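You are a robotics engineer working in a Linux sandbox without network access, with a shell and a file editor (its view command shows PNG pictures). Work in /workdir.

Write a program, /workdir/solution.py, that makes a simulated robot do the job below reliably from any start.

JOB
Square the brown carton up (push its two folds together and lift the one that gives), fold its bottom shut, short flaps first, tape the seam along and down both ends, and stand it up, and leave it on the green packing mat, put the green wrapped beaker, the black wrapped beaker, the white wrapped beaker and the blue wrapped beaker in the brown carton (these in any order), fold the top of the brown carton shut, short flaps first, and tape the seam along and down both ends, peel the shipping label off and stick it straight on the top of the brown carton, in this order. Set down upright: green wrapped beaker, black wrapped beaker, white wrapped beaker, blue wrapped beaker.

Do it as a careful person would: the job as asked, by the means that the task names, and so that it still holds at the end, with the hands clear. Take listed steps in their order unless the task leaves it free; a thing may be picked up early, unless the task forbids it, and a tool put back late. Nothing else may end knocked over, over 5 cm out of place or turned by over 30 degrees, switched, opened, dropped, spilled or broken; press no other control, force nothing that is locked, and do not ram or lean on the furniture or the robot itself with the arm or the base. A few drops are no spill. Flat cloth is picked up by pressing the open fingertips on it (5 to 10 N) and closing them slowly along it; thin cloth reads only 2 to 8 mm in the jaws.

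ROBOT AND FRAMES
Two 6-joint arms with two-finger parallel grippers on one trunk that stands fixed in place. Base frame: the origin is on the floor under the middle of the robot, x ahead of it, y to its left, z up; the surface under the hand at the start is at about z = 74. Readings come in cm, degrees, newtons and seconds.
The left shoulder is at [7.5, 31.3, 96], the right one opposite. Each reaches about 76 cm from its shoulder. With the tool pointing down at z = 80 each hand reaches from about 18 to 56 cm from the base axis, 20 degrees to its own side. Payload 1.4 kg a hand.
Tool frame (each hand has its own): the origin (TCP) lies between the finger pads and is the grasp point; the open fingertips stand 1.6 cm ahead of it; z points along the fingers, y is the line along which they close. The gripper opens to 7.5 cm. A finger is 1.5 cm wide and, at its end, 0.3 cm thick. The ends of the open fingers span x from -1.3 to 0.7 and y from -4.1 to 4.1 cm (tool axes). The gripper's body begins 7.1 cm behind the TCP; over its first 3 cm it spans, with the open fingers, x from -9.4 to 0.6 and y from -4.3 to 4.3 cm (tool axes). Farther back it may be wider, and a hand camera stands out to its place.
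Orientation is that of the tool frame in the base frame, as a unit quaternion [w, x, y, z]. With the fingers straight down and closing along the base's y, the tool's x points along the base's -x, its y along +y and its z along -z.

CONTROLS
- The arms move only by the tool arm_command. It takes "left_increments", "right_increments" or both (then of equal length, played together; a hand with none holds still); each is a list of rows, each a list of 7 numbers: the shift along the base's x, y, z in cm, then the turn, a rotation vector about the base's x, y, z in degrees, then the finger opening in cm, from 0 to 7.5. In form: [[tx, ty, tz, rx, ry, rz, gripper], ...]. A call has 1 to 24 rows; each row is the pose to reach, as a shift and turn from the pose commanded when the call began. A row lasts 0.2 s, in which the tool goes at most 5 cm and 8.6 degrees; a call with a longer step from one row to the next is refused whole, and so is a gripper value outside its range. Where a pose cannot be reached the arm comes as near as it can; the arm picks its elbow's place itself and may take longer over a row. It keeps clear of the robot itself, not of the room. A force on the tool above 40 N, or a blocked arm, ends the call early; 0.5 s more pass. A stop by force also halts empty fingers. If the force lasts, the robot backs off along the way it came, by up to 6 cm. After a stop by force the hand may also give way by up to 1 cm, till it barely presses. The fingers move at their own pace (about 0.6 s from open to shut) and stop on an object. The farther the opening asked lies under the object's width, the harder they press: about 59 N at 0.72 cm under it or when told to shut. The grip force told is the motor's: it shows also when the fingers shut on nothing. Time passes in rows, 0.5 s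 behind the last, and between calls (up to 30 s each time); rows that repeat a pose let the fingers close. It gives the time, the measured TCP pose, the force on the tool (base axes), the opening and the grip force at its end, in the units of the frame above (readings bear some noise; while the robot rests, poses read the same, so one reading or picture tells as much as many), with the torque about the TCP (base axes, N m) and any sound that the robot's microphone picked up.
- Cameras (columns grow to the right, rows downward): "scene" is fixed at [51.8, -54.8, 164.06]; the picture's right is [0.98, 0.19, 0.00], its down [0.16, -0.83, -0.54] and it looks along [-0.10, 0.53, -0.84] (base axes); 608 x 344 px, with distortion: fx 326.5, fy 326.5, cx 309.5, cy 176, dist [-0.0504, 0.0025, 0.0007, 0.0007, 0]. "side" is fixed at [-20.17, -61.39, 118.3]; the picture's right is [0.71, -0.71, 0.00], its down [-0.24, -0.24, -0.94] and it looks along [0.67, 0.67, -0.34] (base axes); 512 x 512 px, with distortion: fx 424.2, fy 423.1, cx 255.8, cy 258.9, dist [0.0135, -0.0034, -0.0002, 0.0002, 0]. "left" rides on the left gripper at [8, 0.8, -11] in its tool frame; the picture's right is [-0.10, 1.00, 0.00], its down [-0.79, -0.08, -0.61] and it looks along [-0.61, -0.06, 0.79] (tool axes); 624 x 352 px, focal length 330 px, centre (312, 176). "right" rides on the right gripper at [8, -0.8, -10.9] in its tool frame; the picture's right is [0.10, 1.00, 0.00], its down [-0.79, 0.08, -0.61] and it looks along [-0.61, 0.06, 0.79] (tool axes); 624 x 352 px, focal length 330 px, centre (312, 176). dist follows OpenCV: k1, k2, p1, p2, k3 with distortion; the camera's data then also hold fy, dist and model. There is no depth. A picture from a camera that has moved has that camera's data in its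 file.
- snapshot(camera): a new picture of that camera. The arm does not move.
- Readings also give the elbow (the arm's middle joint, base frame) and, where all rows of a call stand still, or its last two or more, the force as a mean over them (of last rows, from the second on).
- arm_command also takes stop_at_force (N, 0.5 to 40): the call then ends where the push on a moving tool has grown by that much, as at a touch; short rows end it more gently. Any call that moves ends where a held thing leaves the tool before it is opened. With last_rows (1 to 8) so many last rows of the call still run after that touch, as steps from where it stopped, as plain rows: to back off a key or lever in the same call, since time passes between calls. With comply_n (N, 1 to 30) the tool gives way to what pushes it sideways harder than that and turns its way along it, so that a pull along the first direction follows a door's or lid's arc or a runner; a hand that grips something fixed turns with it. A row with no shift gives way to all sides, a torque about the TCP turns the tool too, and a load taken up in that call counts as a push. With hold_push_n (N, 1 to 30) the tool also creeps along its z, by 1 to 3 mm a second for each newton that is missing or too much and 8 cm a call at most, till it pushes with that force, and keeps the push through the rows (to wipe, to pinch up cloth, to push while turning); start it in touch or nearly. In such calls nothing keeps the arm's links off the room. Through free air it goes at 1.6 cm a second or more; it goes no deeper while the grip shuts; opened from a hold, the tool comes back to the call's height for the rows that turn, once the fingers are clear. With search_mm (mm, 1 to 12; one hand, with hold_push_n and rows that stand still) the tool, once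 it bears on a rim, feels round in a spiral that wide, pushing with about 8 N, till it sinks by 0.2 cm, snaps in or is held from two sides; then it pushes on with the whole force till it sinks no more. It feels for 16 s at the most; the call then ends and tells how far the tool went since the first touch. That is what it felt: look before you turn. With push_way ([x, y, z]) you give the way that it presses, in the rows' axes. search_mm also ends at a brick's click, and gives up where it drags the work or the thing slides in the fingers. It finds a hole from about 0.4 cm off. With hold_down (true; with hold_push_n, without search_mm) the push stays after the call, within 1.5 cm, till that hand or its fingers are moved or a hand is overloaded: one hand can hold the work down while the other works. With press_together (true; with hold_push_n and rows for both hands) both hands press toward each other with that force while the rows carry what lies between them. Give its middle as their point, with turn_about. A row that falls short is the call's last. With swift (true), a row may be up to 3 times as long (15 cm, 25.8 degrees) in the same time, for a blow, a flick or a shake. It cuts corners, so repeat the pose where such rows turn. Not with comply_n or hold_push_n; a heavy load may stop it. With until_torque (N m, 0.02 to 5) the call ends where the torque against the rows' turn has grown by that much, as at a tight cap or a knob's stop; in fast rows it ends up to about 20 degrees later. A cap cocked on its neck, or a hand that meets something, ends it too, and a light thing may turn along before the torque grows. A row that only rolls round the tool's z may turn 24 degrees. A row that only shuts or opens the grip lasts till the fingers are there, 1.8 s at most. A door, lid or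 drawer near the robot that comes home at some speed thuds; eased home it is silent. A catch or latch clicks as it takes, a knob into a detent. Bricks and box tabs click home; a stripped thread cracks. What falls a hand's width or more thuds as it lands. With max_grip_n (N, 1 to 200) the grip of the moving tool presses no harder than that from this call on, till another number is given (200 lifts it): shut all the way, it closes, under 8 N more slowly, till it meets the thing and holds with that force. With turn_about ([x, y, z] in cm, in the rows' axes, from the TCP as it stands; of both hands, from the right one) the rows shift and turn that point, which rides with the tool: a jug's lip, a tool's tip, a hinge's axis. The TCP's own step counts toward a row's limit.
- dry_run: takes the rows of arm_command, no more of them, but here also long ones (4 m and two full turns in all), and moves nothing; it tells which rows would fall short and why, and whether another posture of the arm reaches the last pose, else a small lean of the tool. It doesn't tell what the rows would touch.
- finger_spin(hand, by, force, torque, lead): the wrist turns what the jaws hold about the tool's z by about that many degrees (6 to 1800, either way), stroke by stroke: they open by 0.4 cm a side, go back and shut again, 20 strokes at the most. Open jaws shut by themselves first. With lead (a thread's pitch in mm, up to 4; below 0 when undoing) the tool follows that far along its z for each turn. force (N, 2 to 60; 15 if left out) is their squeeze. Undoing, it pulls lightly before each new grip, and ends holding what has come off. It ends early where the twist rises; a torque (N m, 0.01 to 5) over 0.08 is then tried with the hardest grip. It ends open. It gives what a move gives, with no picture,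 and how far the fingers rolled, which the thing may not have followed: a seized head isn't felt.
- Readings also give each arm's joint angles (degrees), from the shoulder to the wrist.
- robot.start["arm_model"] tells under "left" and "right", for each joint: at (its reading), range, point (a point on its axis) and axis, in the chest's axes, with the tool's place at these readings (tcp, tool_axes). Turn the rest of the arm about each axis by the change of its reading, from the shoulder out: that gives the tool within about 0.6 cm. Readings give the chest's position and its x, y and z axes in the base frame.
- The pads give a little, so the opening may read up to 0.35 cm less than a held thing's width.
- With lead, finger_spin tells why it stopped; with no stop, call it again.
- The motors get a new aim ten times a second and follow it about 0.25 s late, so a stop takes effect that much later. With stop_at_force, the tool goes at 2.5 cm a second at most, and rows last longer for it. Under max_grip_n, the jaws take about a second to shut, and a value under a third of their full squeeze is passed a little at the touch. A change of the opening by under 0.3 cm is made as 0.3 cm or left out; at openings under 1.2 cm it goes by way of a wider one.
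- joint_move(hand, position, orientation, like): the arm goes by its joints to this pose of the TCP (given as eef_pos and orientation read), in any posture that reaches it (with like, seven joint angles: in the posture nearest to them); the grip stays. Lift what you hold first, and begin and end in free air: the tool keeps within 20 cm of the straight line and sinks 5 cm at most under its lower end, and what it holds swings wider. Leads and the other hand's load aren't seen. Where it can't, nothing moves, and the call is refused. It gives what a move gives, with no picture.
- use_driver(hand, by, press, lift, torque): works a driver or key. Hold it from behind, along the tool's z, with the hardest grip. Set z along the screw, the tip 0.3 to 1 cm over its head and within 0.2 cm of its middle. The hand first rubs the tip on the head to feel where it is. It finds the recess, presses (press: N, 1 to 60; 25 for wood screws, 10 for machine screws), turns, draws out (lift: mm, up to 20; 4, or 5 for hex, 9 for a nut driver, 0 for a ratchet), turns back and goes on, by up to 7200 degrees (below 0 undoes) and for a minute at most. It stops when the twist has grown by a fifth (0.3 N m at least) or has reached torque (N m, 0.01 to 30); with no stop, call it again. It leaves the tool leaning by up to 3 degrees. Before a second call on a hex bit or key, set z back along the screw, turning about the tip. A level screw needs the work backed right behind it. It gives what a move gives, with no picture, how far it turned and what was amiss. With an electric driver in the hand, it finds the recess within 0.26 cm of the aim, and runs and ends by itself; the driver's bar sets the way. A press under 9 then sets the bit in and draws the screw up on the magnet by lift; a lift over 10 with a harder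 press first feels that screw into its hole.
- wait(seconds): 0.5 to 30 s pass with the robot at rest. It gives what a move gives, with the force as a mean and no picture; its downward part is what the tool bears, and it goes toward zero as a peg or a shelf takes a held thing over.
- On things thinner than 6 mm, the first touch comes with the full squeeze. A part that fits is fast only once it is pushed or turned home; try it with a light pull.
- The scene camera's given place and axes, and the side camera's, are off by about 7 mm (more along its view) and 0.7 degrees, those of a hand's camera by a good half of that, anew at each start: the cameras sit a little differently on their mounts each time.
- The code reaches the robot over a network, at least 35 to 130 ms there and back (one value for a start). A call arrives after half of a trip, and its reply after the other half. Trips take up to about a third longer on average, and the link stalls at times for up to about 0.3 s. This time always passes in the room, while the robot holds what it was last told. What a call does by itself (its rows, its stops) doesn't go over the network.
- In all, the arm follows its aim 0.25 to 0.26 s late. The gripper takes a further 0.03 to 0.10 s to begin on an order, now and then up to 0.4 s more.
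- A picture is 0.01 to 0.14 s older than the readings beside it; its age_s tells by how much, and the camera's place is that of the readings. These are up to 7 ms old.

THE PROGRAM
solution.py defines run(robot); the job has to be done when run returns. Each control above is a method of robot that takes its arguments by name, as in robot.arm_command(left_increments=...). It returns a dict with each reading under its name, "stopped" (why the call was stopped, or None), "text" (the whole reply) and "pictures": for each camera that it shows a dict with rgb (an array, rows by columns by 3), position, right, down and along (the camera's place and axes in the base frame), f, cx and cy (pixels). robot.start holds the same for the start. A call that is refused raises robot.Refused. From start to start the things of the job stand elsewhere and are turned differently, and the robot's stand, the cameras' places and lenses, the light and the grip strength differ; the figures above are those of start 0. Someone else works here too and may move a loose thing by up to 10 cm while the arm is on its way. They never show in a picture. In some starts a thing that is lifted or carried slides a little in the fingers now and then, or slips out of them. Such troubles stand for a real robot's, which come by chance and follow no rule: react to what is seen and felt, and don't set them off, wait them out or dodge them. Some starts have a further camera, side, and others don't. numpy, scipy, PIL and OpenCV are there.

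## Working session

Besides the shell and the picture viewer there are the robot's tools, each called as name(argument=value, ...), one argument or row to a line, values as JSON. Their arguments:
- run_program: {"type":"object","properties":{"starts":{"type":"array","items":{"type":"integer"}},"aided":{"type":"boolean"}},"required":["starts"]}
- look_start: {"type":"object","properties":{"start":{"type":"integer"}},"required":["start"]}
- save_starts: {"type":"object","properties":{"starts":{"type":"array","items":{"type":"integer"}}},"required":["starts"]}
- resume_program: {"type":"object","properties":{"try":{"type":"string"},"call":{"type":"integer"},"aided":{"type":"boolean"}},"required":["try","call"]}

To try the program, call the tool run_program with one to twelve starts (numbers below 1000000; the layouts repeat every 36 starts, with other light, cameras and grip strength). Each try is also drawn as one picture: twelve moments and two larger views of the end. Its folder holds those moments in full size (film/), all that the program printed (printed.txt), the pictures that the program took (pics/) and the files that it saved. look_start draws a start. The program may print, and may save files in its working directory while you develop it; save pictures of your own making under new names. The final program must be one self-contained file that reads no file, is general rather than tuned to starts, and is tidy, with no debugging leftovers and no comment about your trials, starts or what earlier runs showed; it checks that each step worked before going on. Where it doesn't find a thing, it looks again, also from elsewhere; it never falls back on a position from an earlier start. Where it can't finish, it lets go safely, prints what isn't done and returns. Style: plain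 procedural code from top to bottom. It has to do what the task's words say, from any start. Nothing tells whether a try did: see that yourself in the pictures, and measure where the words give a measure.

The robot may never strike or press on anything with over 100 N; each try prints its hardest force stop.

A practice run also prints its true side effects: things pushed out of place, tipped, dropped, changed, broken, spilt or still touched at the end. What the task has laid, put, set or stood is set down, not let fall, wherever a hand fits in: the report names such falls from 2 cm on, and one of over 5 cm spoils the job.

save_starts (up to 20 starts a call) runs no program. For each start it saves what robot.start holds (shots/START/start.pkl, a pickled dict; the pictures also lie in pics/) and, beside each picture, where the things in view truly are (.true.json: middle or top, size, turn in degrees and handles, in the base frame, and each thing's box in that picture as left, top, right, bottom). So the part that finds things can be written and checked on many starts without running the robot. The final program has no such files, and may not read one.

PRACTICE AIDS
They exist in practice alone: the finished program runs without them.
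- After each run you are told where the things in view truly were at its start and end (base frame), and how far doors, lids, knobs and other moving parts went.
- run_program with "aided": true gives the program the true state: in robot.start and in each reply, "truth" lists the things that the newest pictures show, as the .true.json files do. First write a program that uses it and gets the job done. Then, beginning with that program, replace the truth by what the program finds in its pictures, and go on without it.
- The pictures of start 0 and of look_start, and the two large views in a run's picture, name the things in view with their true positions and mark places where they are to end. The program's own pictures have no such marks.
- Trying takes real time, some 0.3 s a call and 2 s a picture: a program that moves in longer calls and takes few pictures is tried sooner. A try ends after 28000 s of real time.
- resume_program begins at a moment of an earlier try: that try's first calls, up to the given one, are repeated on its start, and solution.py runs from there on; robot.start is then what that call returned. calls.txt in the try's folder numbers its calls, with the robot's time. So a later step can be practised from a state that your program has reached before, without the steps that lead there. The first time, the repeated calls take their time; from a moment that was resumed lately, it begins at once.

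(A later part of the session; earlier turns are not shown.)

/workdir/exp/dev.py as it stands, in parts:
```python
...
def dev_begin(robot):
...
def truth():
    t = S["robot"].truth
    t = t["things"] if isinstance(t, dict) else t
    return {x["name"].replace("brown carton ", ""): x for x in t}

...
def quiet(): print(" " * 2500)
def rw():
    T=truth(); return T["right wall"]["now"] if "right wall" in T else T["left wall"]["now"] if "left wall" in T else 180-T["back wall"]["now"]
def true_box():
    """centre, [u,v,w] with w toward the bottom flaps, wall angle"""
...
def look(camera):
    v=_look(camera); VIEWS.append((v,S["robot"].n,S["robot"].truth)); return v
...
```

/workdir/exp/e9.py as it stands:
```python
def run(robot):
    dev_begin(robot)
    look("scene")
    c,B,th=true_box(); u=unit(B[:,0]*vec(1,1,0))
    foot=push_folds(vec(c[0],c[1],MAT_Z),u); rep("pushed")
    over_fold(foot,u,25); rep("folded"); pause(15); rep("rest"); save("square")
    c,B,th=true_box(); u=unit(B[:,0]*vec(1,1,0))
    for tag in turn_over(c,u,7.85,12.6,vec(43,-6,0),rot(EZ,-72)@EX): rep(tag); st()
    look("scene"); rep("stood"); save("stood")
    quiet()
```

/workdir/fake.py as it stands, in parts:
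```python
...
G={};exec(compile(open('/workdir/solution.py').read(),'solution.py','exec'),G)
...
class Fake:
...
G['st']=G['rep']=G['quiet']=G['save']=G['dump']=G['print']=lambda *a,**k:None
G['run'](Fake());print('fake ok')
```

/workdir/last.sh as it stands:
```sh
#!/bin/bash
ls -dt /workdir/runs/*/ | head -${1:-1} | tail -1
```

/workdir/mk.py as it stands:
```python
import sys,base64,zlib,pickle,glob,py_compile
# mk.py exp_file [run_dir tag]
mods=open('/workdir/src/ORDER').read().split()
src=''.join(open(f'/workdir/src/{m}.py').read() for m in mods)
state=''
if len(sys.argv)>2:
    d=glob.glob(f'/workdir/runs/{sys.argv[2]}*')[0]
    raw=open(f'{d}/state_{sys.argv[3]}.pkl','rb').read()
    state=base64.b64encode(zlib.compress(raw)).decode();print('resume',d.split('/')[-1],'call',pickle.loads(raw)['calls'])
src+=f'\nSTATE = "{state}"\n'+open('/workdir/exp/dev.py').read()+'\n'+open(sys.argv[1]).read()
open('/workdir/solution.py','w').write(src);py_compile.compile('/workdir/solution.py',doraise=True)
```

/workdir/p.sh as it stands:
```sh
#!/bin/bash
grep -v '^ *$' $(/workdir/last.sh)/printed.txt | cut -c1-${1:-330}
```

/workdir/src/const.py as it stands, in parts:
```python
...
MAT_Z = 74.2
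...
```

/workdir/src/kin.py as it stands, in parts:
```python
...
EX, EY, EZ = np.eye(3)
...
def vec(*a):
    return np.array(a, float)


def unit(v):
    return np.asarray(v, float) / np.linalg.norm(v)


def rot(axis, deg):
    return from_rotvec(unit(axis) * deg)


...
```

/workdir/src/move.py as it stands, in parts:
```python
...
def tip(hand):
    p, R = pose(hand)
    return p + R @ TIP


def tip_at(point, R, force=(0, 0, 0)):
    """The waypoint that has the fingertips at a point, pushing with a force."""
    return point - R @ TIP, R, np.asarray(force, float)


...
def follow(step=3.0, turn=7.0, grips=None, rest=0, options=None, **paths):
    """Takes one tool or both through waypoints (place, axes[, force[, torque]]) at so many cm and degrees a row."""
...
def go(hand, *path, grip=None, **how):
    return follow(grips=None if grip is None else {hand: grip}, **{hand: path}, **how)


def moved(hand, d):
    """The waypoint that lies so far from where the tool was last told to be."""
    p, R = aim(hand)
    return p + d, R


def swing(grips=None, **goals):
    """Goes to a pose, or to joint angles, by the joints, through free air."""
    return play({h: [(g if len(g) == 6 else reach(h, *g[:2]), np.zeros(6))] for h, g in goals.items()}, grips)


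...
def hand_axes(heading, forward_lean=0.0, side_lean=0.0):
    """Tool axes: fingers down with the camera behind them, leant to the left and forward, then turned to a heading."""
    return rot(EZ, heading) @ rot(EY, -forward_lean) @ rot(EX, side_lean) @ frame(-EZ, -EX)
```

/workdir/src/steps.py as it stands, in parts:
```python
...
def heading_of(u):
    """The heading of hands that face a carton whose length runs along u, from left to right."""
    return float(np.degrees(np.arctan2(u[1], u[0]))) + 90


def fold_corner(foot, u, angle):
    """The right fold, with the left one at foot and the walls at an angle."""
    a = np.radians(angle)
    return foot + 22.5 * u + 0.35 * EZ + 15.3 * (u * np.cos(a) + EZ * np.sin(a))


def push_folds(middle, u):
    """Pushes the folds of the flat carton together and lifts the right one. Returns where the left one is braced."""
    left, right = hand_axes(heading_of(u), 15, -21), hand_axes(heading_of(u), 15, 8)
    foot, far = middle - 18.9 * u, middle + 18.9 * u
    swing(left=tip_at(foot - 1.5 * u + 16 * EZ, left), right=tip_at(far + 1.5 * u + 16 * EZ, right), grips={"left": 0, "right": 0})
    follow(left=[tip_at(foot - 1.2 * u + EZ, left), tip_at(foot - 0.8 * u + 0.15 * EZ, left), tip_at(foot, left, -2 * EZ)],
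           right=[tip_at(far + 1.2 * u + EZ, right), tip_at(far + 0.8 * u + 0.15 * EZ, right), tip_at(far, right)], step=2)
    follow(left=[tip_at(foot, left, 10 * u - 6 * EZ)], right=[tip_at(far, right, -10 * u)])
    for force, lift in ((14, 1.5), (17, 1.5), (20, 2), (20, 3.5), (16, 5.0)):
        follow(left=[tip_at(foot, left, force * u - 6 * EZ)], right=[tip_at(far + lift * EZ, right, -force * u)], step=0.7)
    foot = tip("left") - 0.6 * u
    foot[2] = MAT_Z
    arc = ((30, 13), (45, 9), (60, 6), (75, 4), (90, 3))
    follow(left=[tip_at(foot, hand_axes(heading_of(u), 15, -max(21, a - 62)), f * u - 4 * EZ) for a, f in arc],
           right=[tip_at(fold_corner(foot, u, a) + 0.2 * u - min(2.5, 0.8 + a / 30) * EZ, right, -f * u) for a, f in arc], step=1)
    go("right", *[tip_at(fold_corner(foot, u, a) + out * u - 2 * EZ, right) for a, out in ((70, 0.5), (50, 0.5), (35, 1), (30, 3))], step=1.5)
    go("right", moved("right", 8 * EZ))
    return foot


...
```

View /workdir/tmp/m.png

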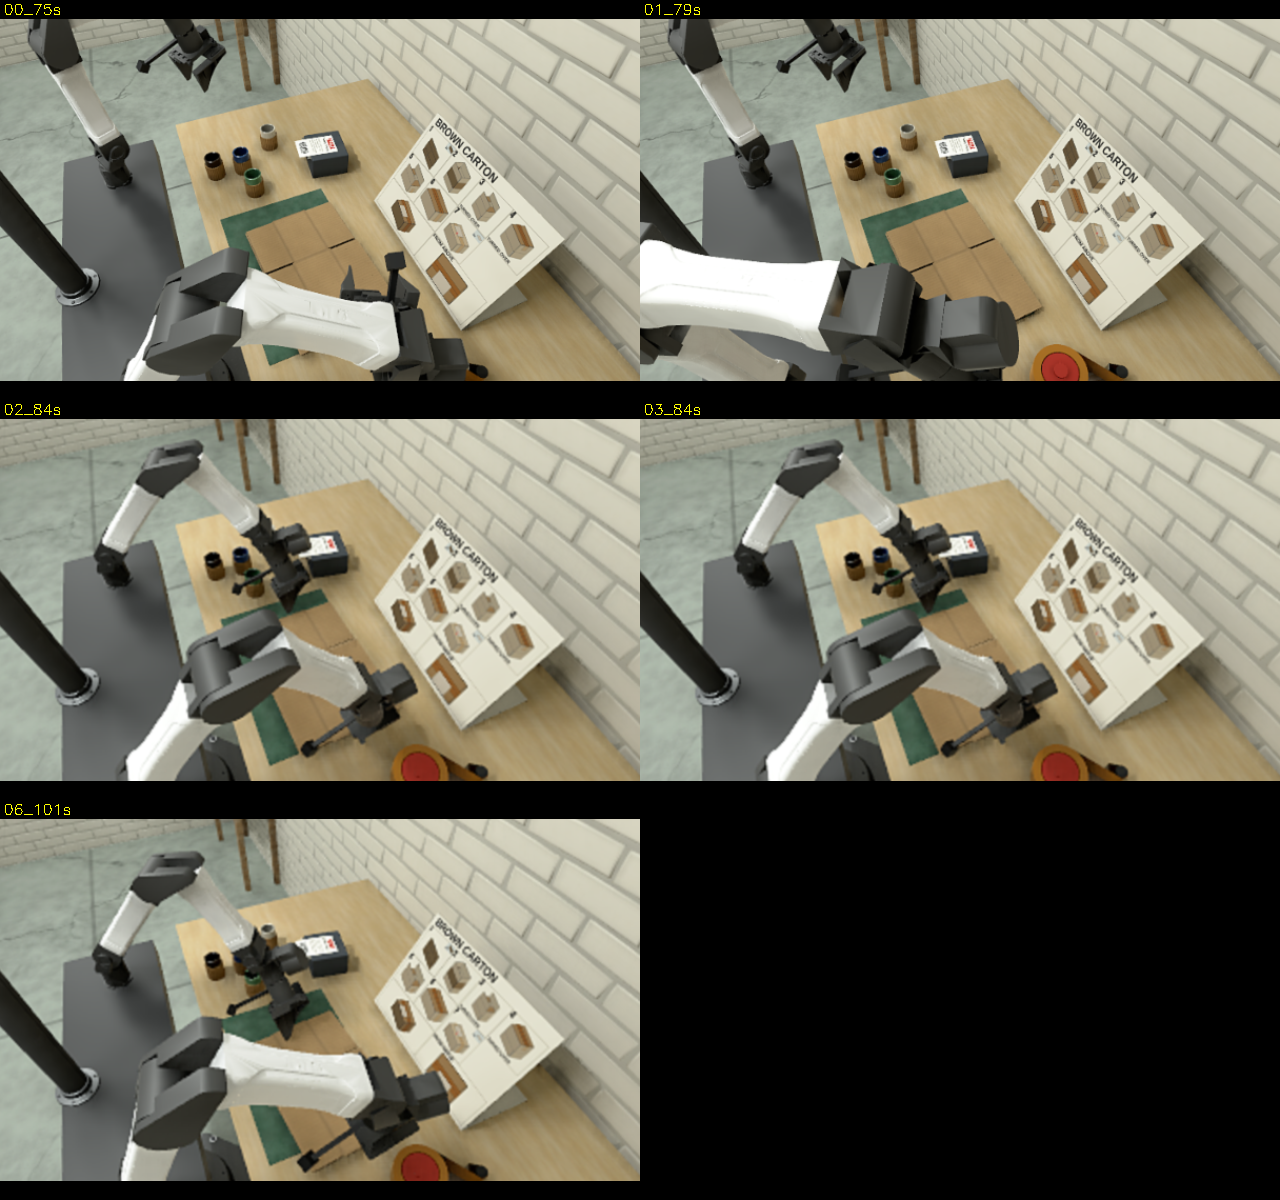

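```bash
cd /workdir && cat > exp/e10.py <<'E'
def run(robot):
    dev_begin(robot)
    look("scene")
    first=True
    for ll,rl,lift in [(21,8,1.5),(21,14,1.5),(21,22,1.5),(21,0,1.5),(14,8,1.5),(6,8,1.5),(32,8,1.5),(21,8,0),(21,8,4),(6,22,1.5),(14,14,1.5),(21,8,1.5)]:
        T=truth(); c=T["brown carton"]; u=rot(EZ,c["yaw"])@EX; middle=vec(*c["centre"][:2],MAT_Z)+7.5*u
        left, right = hand_axes(heading_of(u), 15, -ll), hand_axes(heading_of(u), 15, rl)
        foot, far = middle - 18.9 * u, middle + 18.9 * u
        if first: swing(left=tip_at(foot - 1.5 * u + 16 * EZ, left), right=tip_at(far + 1.5 * u + 16 * EZ, right), grips={"left": 0, "right": 0}); first=False
        follow(left=[tip_at(foot - 1.2 * u + EZ, left), tip_at(foot - 0.8 * u + 0.1 * EZ, left), tip_at(foot, left, -2 * EZ)],
           right=[tip_at(far + 1.2 * u + EZ, right), tip_at(far + 0.8 * u + 0.1 * EZ, right), tip_at(far, right)], step=2)
        print("L%d R%d up%.1f th%.1f"%(ll,rl,lift,rw()),end=" ")
        for F,up in [(10,0),(10,lift),(14,lift),(18,lift),(22,lift),(26,lift),(30,lift)]:
            follow(left=[tip_at(foot, left, F * u - 6 * EZ)], right=[tip_at(far+up*EZ, right, -F * u)],step=0.7,rest=2)
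            T=truth(); z=T.get("back wall",T.get("back top flap",{"centre":[0,0,0]}))["centre"][2]
            print("[%d %.1f z%.1f r%.1f]"%(F,rw(),z-75.3,tip("right")[2]-74.2),end="")
            if rw()>3.5: break
        print()
        follow(left=[tip_at(foot, left, 6 * u - 4 * EZ),tip_at(foot, left, -2*EZ)], right=[tip_at(far, right, -6 * u),tip_at(far, right)],step=0.7)
        follow(left=[moved("left",-1.2*u+2*EZ)],right=[moved("right",1.5*u+2*EZ)])
    quiet()
E
python3 mk.py exp/e10.py 008 cal && python3 fake.py
```

```text
resume 008_start1 call 52
fake ok
```

resume_program(
  try="008_start1",
  call=52,
  aided=true,
)

```text
start 1: the program crashed; ended at 195 s after 72 calls; force stops 0; side effects: none; picture: runs/028_start1/film.png
truly, at the start (base frame, cm): brown carton middle [45.6, -1.2, 74.4], turned -87.0 degrees; green packing mat top [42.5, -5.0, 74.2], turned -90.0 degrees; green wrapped beaker middle [39.5, 22.9, 77.6], turned 113.0 degrees; brown carton inside top [41.1, -1.4, 82.0], turned -87.0 degrees; black wrapped beaker middle [30.7, 34.4, 77.6], turned -84.0 degrees; white wrapped beaker middle [49.7, 40.9, 77.6], turned -169.0 degrees; blue wrapped beaker middle [38.9, 33.4, 77.6], turned 131.0 degrees; shipping label middle [60.2, 26.6, 81.5], turned -99.0 degrees; brown carton left bottom flap middle [37.0, 2.0, 75.0], turned to 0.0 degrees (shut 90.0, open 0.0); brown carton front bottom flap middle [36.7, -1.6, 74.4], turned to 0.0 degrees (shut 90.0, open 0.0); brown carton left wall middle [45.4, 2.3, 75.0], turned to 2.0 degrees (shut 90.0, open 0.0); brown carton back bottom flap middle [37.4, -16.5, 75.3], turned to 0.0 degrees (shut 90.0, open 0.0); brown carton back wall middle [46.3, -16.1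, 75.3], turned to 178.0 degrees (shut 90.0, open 0.0); brown carton left top flap middle [53.9, 2.7, 75.0], turned to 0.0 degrees (shut 90.0, open 0.0); brown carton front top flap middle [54.5, -0.8, 74.4], turned to 0.0 degrees (shut 90.0, open 0.0); brown carton right wall middle [46.5, -19.7, 74.6], turned to 2.0 degrees (shut 90.0, open 0.0)
truly, at the end (base frame, cm): brown carton middle [43.3, -11.3, 74.4], turned -60.0 degrees; green packing mat top [42.5, -5.0, 74.2], turned -90.0 degrees; green wrapped beaker middle [39.5, 22.9, 77.6], turned 113.0 degrees; brown carton inside top [39.4, -13.5, 82.0], turned -60.0 degrees; black wrapped beaker middle [30.7, 34.4, 77.6], turned -84.0 degrees; white wrapped beaker middle [49.7, 40.9, 77.6], turned -169.0 degrees; blue wrapped beaker middle [38.9, 33.4, 77.6], turned 131.0 degrees; shipping label middle [60.2, 26.6, 81.5], turned -99.0 degrees; red tape gun middle [50.6, -42.5, 76.9], turned 5.0 degrees; brown carton back wall middle [50.7, -24.3, 75.3], turned to 178.0 degrees (shut 90.0, open 0.0); brown carton back bottom flap middle [43.0, -28.7, 75.3], turned to 0.0 degrees (shut 90.0, open 0.0); brown carton left top flap middle [48.9, -4.1, 75.0], turned to 0.0 degrees (shut 90.0, open 0.0); brown carton left wall middle [41.5, -8.3, 75.0], turned to 2.0 degrees (shut 90.0, open 0.0); brown carton front top flap middle [51.0, -6.9, 74.4], turned to 0.2 degrees (shut 90.0, open 0.0); brown carton back top flap middle [58.4, -20.0, 75.3], turned to 0.0 degrees (shut 90.0, open 0.0); brown carton left bottom flap middle [34.2, -12.5, 75.0], turned to 0.0 degrees (shut 90.0, open 0.0)
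truly, parts that move: brown carton left bottom flap turns from 90 (shut) to 0 (open) degrees: 0 at the start, 0 to 0 on the way, 0 at the end; brown carton front bottom flap turns from 90 (shut) to 0 (open) degrees: 0 at the start, 0 to 0 on the way, 0 at the end; brown carton left wall turns from 90 (shut) to 0 (open) degrees: 2 at the start, 2 to 7.1 on the way, 2 at the end; brown carton back bottom flap turns from 90 (shut) to 0 (open) degrees: 0 at the start, 0 to 0 on the way, 0 at the end; brown carton back wall turns from 90 (shut) to 0 (open) degrees: 178 at the start, 172.9 to 178 on the way, 178 at the end; brown carton left top flap turns from 90 (shut) to 0 (open) degrees: 0 at the start, 0 to 0 on the way, 0 at the end; brown carton front top flap turns from 90 (shut) to 0 (open) degrees: 0 at the start, 0 to 0.2 on the way, 0.2 at the end; brown carton right wall turns from 90 (shut) to 0 (open) degrees: 2 at the start, 2 to 7.1 on the way, 2 at the end
L21 R8 up1.5 th2.0 [10 2.0 z0.0 r0.0][10 2.0 z0.9 r1.4][14 5.7 z1.3 r1.6]
L21 R14 up1.5 th2.0 [10 2.0 z0.0 r0.1][10 2.0 z0.8 r1.2][14 3.5 z1.0 r1.4][18 7.1 z1.3 r1.4]
L21 R22 up1.5 th2.0 [10 2.0 z0.0 r0.1][10 2.0 z0.0 r2.4][14 2.0 z-0.1 r3.1][18 2.0 z0.0 r3.7][22 2.0 z0.0 r4.4][26 2.0 z0.0 r5.1][30 2.0 z0.0 r5.9]
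L21 R0 up1.5 th2.0 [10 2.0 z-0.1 r0.2][10 2.0 z0.6 r1.3][14 2.0 z0.7 r1.3][18 2.0 z0.7 r1.4][22 2.0 z0.6 r1.2][26 2.0 z0.6 r1.2][30 5.6 z0.9 r1.3]
L14 R8 up1.5 th2.0 [10 2.0 z0.0 r0.0][10 2.0 z0.8 r1.1][14 2.0 z0.8 r1.2][18 6.3 z1.1 r1.2]
L6 R8 up1.5 th2.0 [10 2.0 z0.0 r0.3][10 2.0 z0.6 r1.1][14 2.0 z0.6 r1.3][18 2.0 z0.5 r1.0][22 2.1 z0.5 r1.1]   #101 stopped in row 4 (left hand): the arm was blocked (hand on something outside); the commanded pose is now the measured one
[26 2.0 z0.0 r1.0][30 2.0 z0.0 r3.6]
L32 R8 up1.5 th2.0 [10 2.0 z-0.1 r0.5][10 2.0 z0.0 r1.2][14 2.0 z0.0 r1.2][18 2.0 z0.0 r1.7][22 2.0 z0.0 r2.0][26 2.0 z0.0 r2.4][30 2.0 z0.0 r2.7]
L21 R8 up0.0 th2.0 [10 2.0 z0.0 r0.5][10 2.0 z0.0 r0.5][14 2.0 z-0.2 r0.4][18 2.0 z-0.1 r0.5][22 2.0 z0.0 r0.7][26 2.0 z0.0 r0.8][30 2.0 z0.0 r1.2]
Traceback (most recent call last):
  File "solution.py", line 742, in run
    follow(left=[tip_at(foot - 1.2 * u + EZ, left), tip_at(foot - 0.8 * u + 0.1 * EZ, left), tip_at(foot, left, -2 * EZ)],
    ~~~~~~^^^^^^^^^^^^^^^^^^^^^^^^^^^^^^^^^^^^^^^^^^^^^^^^^^^^^^^^^^^^^^^^^^^^^^^^^^^^^^^^^^^^^^^^^^^^^^^^^^^^^^^^^^^^^^^^
  File "solution.py", line 262, in follow
    tracks[h].append((reach(h, p0 + (p1 - p0) * t, from_rotvec(spins[h] * t) @ R0), push0 + (push1 - push0) * t))
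                      ~~~~~^^^^^^^^^^^^^^^^^^^^^^^^^^^^^^^^^^^^^^^^^^^^^^^^^^^^^^^
  File "solution.py", line 194, in reach
    raise Failed("a pose is out of the %s arm's reach" % hand)
<run_path>.Failed: a pose is out of the right arm's reach
```

```bash
cd /workdir && ./p.sh
```

```text
L21 R8 up1.5 th2.0 [10 2.0 z0.0 r0.0][10 2.0 z0.9 r1.4][14 5.7 z1.3 r1.6]
L21 R14 up1.5 th2.0 [10 2.0 z0.0 r0.1][10 2.0 z0.8 r1.2][14 3.5 z1.0 r1.4][18 7.1 z1.3 r1.4]
L21 R22 up1.5 th2.0 [10 2.0 z0.0 r0.1][10 2.0 z0.0 r2.4][14 2.0 z-0.1 r3.1][18 2.0 z0.0 r3.7][22 2.0 z0.0 r4.4][26 2.0 z0.0 r5.1][30 2.0 z0.0 r5.9]
L21 R0 up1.5 th2.0 [10 2.0 z-0.1 r0.2][10 2.0 z0.6 r1.3][14 2.0 z0.7 r1.3][18 2.0 z0.7 r1.4][22 2.0 z0.6 r1.2][26 2.0 z0.6 r1.2][30 5.6 z0.9 r1.3]
L14 R8 up1.5 th2.0 [10 2.0 z0.0 r0.0][10 2.0 z0.8 r1.1][14 2.0 z0.8 r1.2][18 6.3 z1.1 r1.2]
L6 R8 up1.5 th2.0 [10 2.0 z0.0 r0.3][10 2.0 z0.6 r1.1][14 2.0 z0.6 r1.3][18 2.0 z0.5 r1.0][22 2.1 z0.5 r1.1]   #101 stopped in row 4 (left hand): the arm was blocked (hand on something outside); the commanded pose is now the measured one
[26 2.0 z0.0 r1.0][30 2.0 z0.0 r3.6]
L32 R8 up1.5 th2.0 [10 2.0 z-0.1 r0.5][10 2.0 z0.0 r1.2][14 2.0 z0.0 r1.2][18 2.0 z0.0 r1.7][22 2.0 z0.0 r2.0][26 2.0 z0.0 r2.4][30 2.0 z0.0 r2.7]
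L21 R8 up0.0 th2.0 [10 2.0 z0.0 r0.5][10 2.0 z0.0 r0.5][14 2.0 z-0.2 r0.4][18 2.0 z-0.1 r0.5][22 2.0 z0.0 r0.7][26 2.0 z0.0 r0.8][30 2.0 z0.0 r1.2]
Traceback (most recent call last):
  File "solution.py", line 742, in run
    follow(left=[tip_at(foot - 1.2 * u + EZ, left), tip_at(foot - 0.8 * u + 0.1 * EZ, left), tip_at(foot, left, -2 * EZ)],
    ~~~~~~^^^^^^^^^^^^^^^^^^^^^^^^^^^^^^^^^^^^^^^^^^^^^^^^^^^^^^^^^^^^^^^^^^^^^^^^^^^^^^^^^^^^^^^^^^^^^^^^^^^^^^^^^^^^^^^^
  File "solution.py", line 262, in follow
    tracks[h].append((reach(h, p0 + (p1 - p0) * t, from_rotvec(spins[h] * t) @ R0), push0 + (push1 - push0) * t))
                      ~~~~~^^^^^^^^^^^^^^^^^^^^^^^^^^^^^^^^^^^^^^^^^^^^^^^^^^^^^^^
  File "solution.py", line 194, in reach
    raise Failed("a pose is out of the %s arm's reach" % hand)
<run_path>.Failed: a pose is out of the right arm's reach
```

```bash
cd /workdir
python3 - <<'E'
s=open('src/steps.py').read()
a=s.index('    left, right = hand_axes(heading_of(u), 15, -21)');b=s.index('    go("right", *[tip_at(fold_corner(foot, u, a) + out')
s=s[:a]+'''    left, right = hand_axes(heading_of(u), 15, -21), hand_axes(heading_of(u), 15, 11)
    foot, far = middle - 19.7 * u, middle + 20.0 * u
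    swing(left=tip_at(foot + 16 * EZ, left), right=tip_at(far + 16 * EZ, right), grips={"left": 0, "right": 0})
    follow(left=[tip_at(foot + EZ, left), tip_at(foot, left, -5 * EZ)], right=[tip_at(far + EZ, right), tip_at(far, right, -5 * EZ)], step=2)
    foot, far = tip("left"), tip("right")
    far = foot + 37.3 * u + (far[2] + 0.4 - foot[2]) * EZ
    go("right", tip_at(far + 2.4 * u, right), tip_at(far, right), step=0.8)
    for ramp in (((10, 0),), ((10, 1.5), (16, 1.5), (22, 1.5), (27, 1.5))):
        follow(left=[tip_at(foot, left, f * u - 6 * EZ) for f, _ in ramp], right=[tip_at(far + up * EZ, right, -f * u) for f, up in ramp], step=0.5, rest=2)
        print("span %.1f th %.1f" % (np.linalg.norm(tip("left") - tip("right")), rw()))
    for arc in (((18, 17), (30, 13), (45, 9)), ((60, 6), (75, 4), (90, 3))):
        follow(left=[tip_at(foot, hand_axes(heading_of(u), 15, -max(21, a - 62)), f * u - 5 * EZ) for a, f in arc],
               right=[tip_at(fold_corner(foot, u, a) + 0.2 * u - min(2.5, 0.6 + a / 30) * EZ, right, -f * u) for a, f in arc], step=1)
        print("span %.1f th %.1f" % (np.linalg.norm(tip("left") - tip("right")), rw()))
'''+s[b:]
open('src/steps.py','w').write(s)
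d=open('exp/dev.py').read()
d+='''FAKE=False
def box(c,yaw=-88):
    if FAKE: return vec(*c),rot(EZ,yaw)@EX
    c,B,th=true_box(); u=unit(B[:,0]*vec(1,1,0)); return c,u*np.sign(-u[1])
'''
open('exp/dev.py','w').write(d)
f=open('fake.py').read().replace("G['run'](Fake())","G['FAKE']=True;G['run'](Fake())")
open('fake.py','w').write(f)
e=open('exp/e9.py').read()
e=e.replace('''    c,B,th=true_box(); u=unit(B[:,0]*vec(1,1,0))
    for tag''','''    c,u=box((45.5,0,82))
    if not FAKE and rw()<70: return quiet()
    for tag''')
open('exp/e9.py','w').write(e)
E
python3 mk.py exp/e9.py 008 cal && python3 fake.py
```

```text
resume 008_start1 call 52Traceback (most recent call last):
  File "/workdir/fake.py", line 29, in <module>
    G['FAKE']=True;G['run'](Fake());print('fake ok')
                   ~~~~~~~~^^^^^^^^
  File "solution.py", line 746, in run
    for tag in turn_over(c,u,7.85,12.6,vec(43,-6,0),rot(EZ,-72)@EX): rep(tag); st()
               ~~~~~~~~~^^^^^^^^^^^^^^^^^^^^^^^^^^^^^^^^^^^^^^^^^^^
  File "solution.py", line 639, in turn_over
    run(*path, step=1.5, turn=4)
    ~~~^^^^^^^^^^^^^^^^^^^^^^^^^
  File "solution.py", line 626, in run
    return follow(**{h: [x[h] for x in holds] for h in SIDE}, **how)
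  File "solution.py", line 262, in follow
    tracks[h].append((reach(h, p0 + (p1 - p0) * t, from_rotvec(spins[h] * t) @ R0), push0 + (push1 - push0) * t))
                      ~~~~~^^^^^^^^^^^^^^^^^^^^^^^^^^^^^^^^^^^^^^^^^^^^^^^^^^^^^^^
  File "solution.py", line 194, in reach
    raise Failed("a pose is out of the %s arm's reach" % hand)
Failed: a pose is out of the right arm's reach
```

```bash
cd /workdir && ls src exp runs | head -100
```

```text
exp:
base0.py
dev.py
e1.py
e10.py
e2.py
e3.py
e4.py
e5.py
e6.py
e7.py
e8.py
e9.py

runs:
003_start0
004_start26
005_start1
006_start1
006_start13
006_start25
007_start1
008_start1
009_start1
010_start1
011_start1
012_start1
013_start1
014_start1
015_start1
016_start1
017_start1
018_start1
019_start1
020_start1
021_start11
021_start15
021_start2
022_start1
023_start1
024_start1
025_start1
026_start1
027_start1
028_start1

src:
ORDER
calib.py
const.py
kin.py
move.py
see.py
steps.py
```

```bash
cd /workdir && cat src/kin.py src/const.py src/move.py
```

```text
import numpy as np
import cv2
from scipy.spatial.transform import Rotation as Rot
from scipy.optimize import least_squares

np.set_printoptions(precision=2, suppress=True, linewidth=170)
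EX, EY, EZ = np.eye(3)
SIDE = {"left": 1.0, "right": -1.0}
LIMITS = np.array([[-148, 173], [-88, 118], [2, 175], [-88, 88], [2, 178], [-118, 118]], float)


def vec(*a):
    return np.array(a, float)


def unit(v):
    return np.asarray(v, float) / np.linalg.norm(v)


def rot(axis, deg):
    return from_rotvec(unit(axis) * deg)


def rotvec(R):
    return np.degrees(Rot.from_matrix(R).as_rotvec())


def from_rotvec(v):
    return cv2.Rodrigues(np.radians(np.asarray(v, float)))[0]


def from_quat(q):
    return Rot.from_quat([q[1], q[2], q[3], q[0]]).as_matrix()


def to_quat(R):
    q = Rot.from_matrix(R).as_quat()
    return [float(q[3]), float(q[0]), float(q[1]), float(q[2])]


def frame(z, x):
    """Tool axes with the fingers along z and the camera's side as near to x as can be."""
    z = unit(z)
    x = unit(np.asarray(x, float) - z * np.dot(x, z))
    return np.column_stack([x, np.cross(z, x), z])


def wrap(deg):
    return (deg + 180.0) % 360.0 - 180.0


def forward(hand, q):
    """TCP, tool axes, and the points and axes of the six joints, at joint angles q."""
    s = SIDE[hand]
    pts = np.array([[6, 30 * s, 91.9], [8, 30 * s, 96], [8, 30 * s, 122.4], [2, 30 * s, 146.9], [2, 30 * s, 154.3], [2, 30 * s, 154.3]])
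    axes = np.array([[0, 0, -s], [0, 1, 0], [0, 1, 0], [0, 1, 0], [-s, 0, 0], [0, 1, 0]], float)
    R, t = np.eye(3), np.zeros(3)
    P, A = [], []
    for p, a, angle in zip(pts, axes, q):
        P.append(R @ p + t)
        A.append(R @ a)
        turn = from_rotvec(a * angle)
        t = t + R @ (p - turn @ p)
        R = R @ turn
    tool = np.array([[1, 0, 0], [0, 0, -s], [0, s, 0]], float)
    return R @ vec(6.4, 13.37 * s, 154.3) + t, R @ tool, np.array(P), np.array(A)


def inverse(hand, p, R):
    """Joint angles that reach a pose, and the degrees left to the nearest joint limit (below 0: out of reach)."""
    s = SIDE[hand]
    w = p - 4.4 * R[:, 0] - 16.63 * R[:, 2] - vec(6, 30 * s, 96)
    az = np.arctan2(w[1], w[0])
    out, normal = vec(np.cos(az), np.sin(az), 0), vec(-np.sin(az), np.cos(az), 0)
    z = R[:, 2]
    q5 = np.degrees(np.arccos(np.clip(-s * np.dot(z, normal), -1, 1)))
    pitch = np.arctan2(np.dot(z, out), z[2])
    a, b = np.dot(w, out) - 2 - 7.4 * np.sin(pitch), w[2] - 7.4 * np.cos(pitch)
    upper, fore, kink = 26.4, np.hypot(6, 24.5), np.arctan2(6, 24.5)
    c = (a * a + b * b - upper ** 2 - fore ** 2) / (2 * upper * fore)
    bend = np.arccos(np.clip(c, -1, 1))
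    q2 = np.arctan2(a, b) - np.arctan2(fore * np.sin(bend), upper + fore * np.cos(bend))
    q3 = bend + kink
    q4 = wrap(np.degrees(pitch - q2 - q3))
    x0 = out * np.cos(pitch) - EZ * np.sin(pitch)
    q6 = -s * np.degrees(np.arctan2(np.dot(np.cross(x0, R[:, 0]), z), np.dot(x0, R[:, 0])))
    q = vec(-s * np.degrees(az), np.degrees(q2), np.degrees(q3), q4, q5, q6)
    room = min(np.min(q - LIMITS[:, 0]), np.min(LIMITS[:, 1] - q), np.degrees(bend) - 12 - 100 * max(0.0, c - 1))
    return q, room


# ---------------------------------------------------------------- sizes of the things (cm)

TABLE_Z = 74.0
MAT_Z = 74.2
MAT_HALF = vec(15.0, 21.5, 0)
FINGER = [(0.7, 0, 1.6), (0.7, 0.35, 1.6), (-1.3, 0, 1.6), (-1.3, 0.35, 1.6), (1.2, 0, -6.5), (1.2, 2.8, -6.5), (-8.5, 0, -6.5), (-8.5, 1.0, -6.5)]


# ---------------------------------------------------------------- moving the arms

S = {}
LINK_MASS = (1.47, 0.98, 0.47, 0.4, 0.7)
FLEX = vec(0, 0.05, 0.04, 0.25, 0.1, 0)
PLAY = vec(0, 0, 0, 0.07, 0.18, 0)
STIFFNESS = vec(80, 80, 80, 40, 10, 10)
FRICTION = vec(0.15, 0.46, 0.44, 0.33, 0.3, 0.25)
TIP = vec(0.3, 0, 1.6)
HOME = vec(-25, -5, 100, 65, 90, 0)


class Failed(Exception):
    """A step that could not be done."""


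def begin(robot):
    S["robot"], S["now"] = robot, robot.start
    S["offset"] = {h: np.zeros(6) for h in SIDE}
    S["shift"] = {h: np.zeros(3) for h in SIDE}
    S["mount"] = {h: np.zeros(6) for h in SIDE}
    S["grip"] = {h: 7.5 for h in SIDE}
    for key in ("sent", "goal", "push", "drag"):
        S[key] = {}
    for hand in SIDE:
        take_stock(hand)


def take_stock(hand):
    """Goes on from where the arm is, as the robot does after a stop."""
    S["sent"][hand], S["goal"][hand] = joints(hand), joints(hand)
    S["push"][hand], S["drag"][hand] = np.zeros(6), np.zeros(6)


def joints(hand):
    return np.delete(np.array(S["now"][hand + "_joint angles"], float), 2)


def width(hand):
    return float(S["now"][hand + "_width"])


def sag(hand, q):
    """How far the gears give under the arm's weight, in degrees, beyond what the motors read."""
    p, R, P, A = forward(hand, q)
    at = np.array([(P[1] + P[2]) / 2, (P[2] + P[3]) / 2, (P[3] + P[4]) / 2, P[4] + 2 * R[:, 2], P[4] + 8 * R[:, 2]])
    torque = np.zeros(6)
    for j in range(1, 6):
        arm = (np.array(LINK_MASS)[j - 1:, None] * (at[j - 1:] - P[j])).sum(0) / 100
        torque[j] = 9.81 * (A[j][1] * arm[0] - A[j][0] * arm[1])
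    return FLEX * torque + PLAY * np.tanh(torque / 0.1)


def true_pose(hand, q):
    p, R = forward(hand, q + S["offset"][hand] + sag(hand, q))[:2]
    return p + S["shift"][hand], R


def pose(hand):
    """Where the tool is."""
    return true_pose(hand, joints(hand))


def aim(hand):
    """Where the tool was last told to be."""
    return true_pose(hand, S["goal"][hand])


def tip(hand):
    p, R = pose(hand)
    return p + R @ TIP


def tip_at(point, R, force=(0, 0, 0)):
    """The waypoint that has the fingertips at a point, pushing with a force."""
    return point - R @ TIP, R, np.asarray(force, float)


def solve(hand, p, R):
    """Motor angles for a true pose, and the room left to the joints' ends."""
    q, room = inverse(hand, p - S["shift"][hand], R)
    q = q - S["offset"][hand]
    q = q - sag(hand, q)
    return q, min(room, np.min(q - LIMITS[:, 0]), np.min(LIMITS[:, 1] - q))


def within_limits(q):
    return np.clip(q, LIMITS[:, 0] + vec(1, 1, 22, 1, 1, 1), LIMITS[:, 1] - 1)


def reach(hand, p, R):
    """Joint angles for a pose; one that is a little out of reach is met as nearly as the joints allow."""
    q, room = solve(hand, p, R)
    if room < -12:
        raise Failed("a pose is out of the %s arm's reach" % hand)
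    if room < 1:
        def miss(x):
            at, axes = true_pose(hand, x)
            return np.append(at + axes @ TIP - p - R @ TIP, 0.1 * rotvec(axes @ R.T))
        low, high = within_limits(LIMITS[:, 0]), within_limits(LIMITS[:, 1])
        q = least_squares(miss, np.clip(q, low + 0.1, high - 0.1), bounds=(low, high), max_nfev=8).x
    return q


def play(tracks, grips=None, **options):
    """Runs rows of (joint angles, push) on one arm or both. Returns False if a call was stopped or fell short.

    The joints are springs with friction, so each is sent beyond its goal by what the push and the friction take."""
    count = max(len(t) for t in tracks.values())
    S["grip"].update(grips or {})
    knots = {}
    for h, t in tracks.items():
        knots[h] = [S["sent"][h]]
        for q, push in list(t) + [t[-1]] * (count - len(t)):
            p, _, P, A = forward(h, q)
            lead = np.degrees((np.cross(p - P, push[:3]) / 100 + push[3:]) * A).sum(1) / STIFFNESS
            before = knots[h][-1] - FRICTION * S["drag"][h]
            S["drag"][h] = np.clip(S["drag"][h] + (q + lead - before) / 0.2, -1, 1)
            knots[h].append(within_limits(q + lead + FRICTION * S["drag"][h]))
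        S["goal"][h], S["push"][h] = t[-1]
    rows = {h: [] for h in tracks}
    for k in range(count):
        parts = 1
        while any(too_long(h, np.linspace(knots[h][k], knots[h][k + 1], parts + 1)) for h in tracks):
            parts += 1
        for h in tracks:
            rows[h] += list(np.linspace(knots[h][k], knots[h][k + 1], parts + 1)[1:])
    for first in range(0, len(rows[next(iter(rows))]), 24):
        args = {}
        for h in rows:
            p0, R0 = forward(h, S["sent"][h])[:2]
            steps = [forward(h, q)[:2] for q in rows[h][first:first + 24]]
            args[h + "_increments"] = [[float(v) for v in (*(p - p0), *rotvec(R @ R0.T), S["grip"][h])] for p, R in steps]
            S["sent"][h] = rows[h][first:first + 24][-1]
        S["now"] = S["robot"].arm_command(**args, **options)
        if S["now"]["stopped"] or "out of reach" in S["now"]["text"]:
            for h in rows:
                take_stock(h)
            return False
    return True


def too_long(hand, track):
    poses = [forward(hand, q)[:2] for q in track]
    return any(np.linalg.norm(b[0] - a[0]) > 4.5 or np.linalg.norm(rotvec(b[1] @ a[1].T)) > 8.0 for a, b in zip(poses, poses[1:]))


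def follow(step=3.0, turn=7.0, grips=None, rest=0, options=None, **paths):
    """Takes one tool or both through waypoints (place, axes[, force[, torque]]) at so many cm and degrees a row."""
    last = {h: (*aim(h), S["push"][h]) for h in paths}
    tracks = {h: [] for h in paths}
    for k in range(max(len(path) for path in paths.values())):
        goals = {}
        for h, path in paths.items():
            p, R, *push = path[min(k, len(path) - 1)]
            goals[h] = (np.asarray(p, float), R, np.concatenate(push + [np.zeros(6)])[:6])
        spins = {h: rotvec(goals[h][1] @ last[h][1].T) for h in paths}
        count = max(max(np.linalg.norm(goals[h][0] - last[h][0]) / step, np.linalg.norm(spins[h]) / turn,
                        np.linalg.norm((goals[h][2] - last[h][2])[:3]) / 3, 1) for h in paths)
        for t in np.linspace(0, 1, int(np.ceil(count - 0.01)) + 1)[1:]:
            for h in paths:
                (p0, R0, push0), (p1, _, push1) = last[h], goals[h]
                tracks[h].append((reach(h, p0 + (p1 - p0) * t, from_rotvec(spins[h] * t) @ R0), push0 + (push1 - push0) * t))
        last = goals
    return play({h: t + t[-1:] * rest for h, t in tracks.items()}, grips, **(options or {}))


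def go(hand, *path, grip=None, **how):
    return follow(grips=None if grip is None else {hand: grip}, **{hand: path}, **how)


def moved(hand, d):
    """The waypoint that lies so far from where the tool was last told to be."""
    p, R = aim(hand)
    return p + d, R


def swing(grips=None, **goals):
    """Goes to a pose, or to joint angles, by the joints, through free air."""
    return play({h: [(g if len(g) == 6 else reach(h, *g[:2]), np.zeros(6))] for h, g in goals.items()}, grips)


def set_grip(force=None, **grips):
    return play({h: [(S["goal"][h], S["push"][h])] * 2 for h in grips}, grips, **({"max_grip_n": force} if force else {}))


def pause(seconds):
    S["now"] = S["robot"].wait(seconds=seconds)


def hand_axes(heading, forward_lean=0.0, side_lean=0.0):
    """Tool axes: fingers down with the camera behind them, leant to the left and forward, then turned to a heading."""
    return rot(EZ, heading) @ rot(EY, -forward_lean) @ rot(EX, side_lean) @ frame(-EZ, -EX)
```

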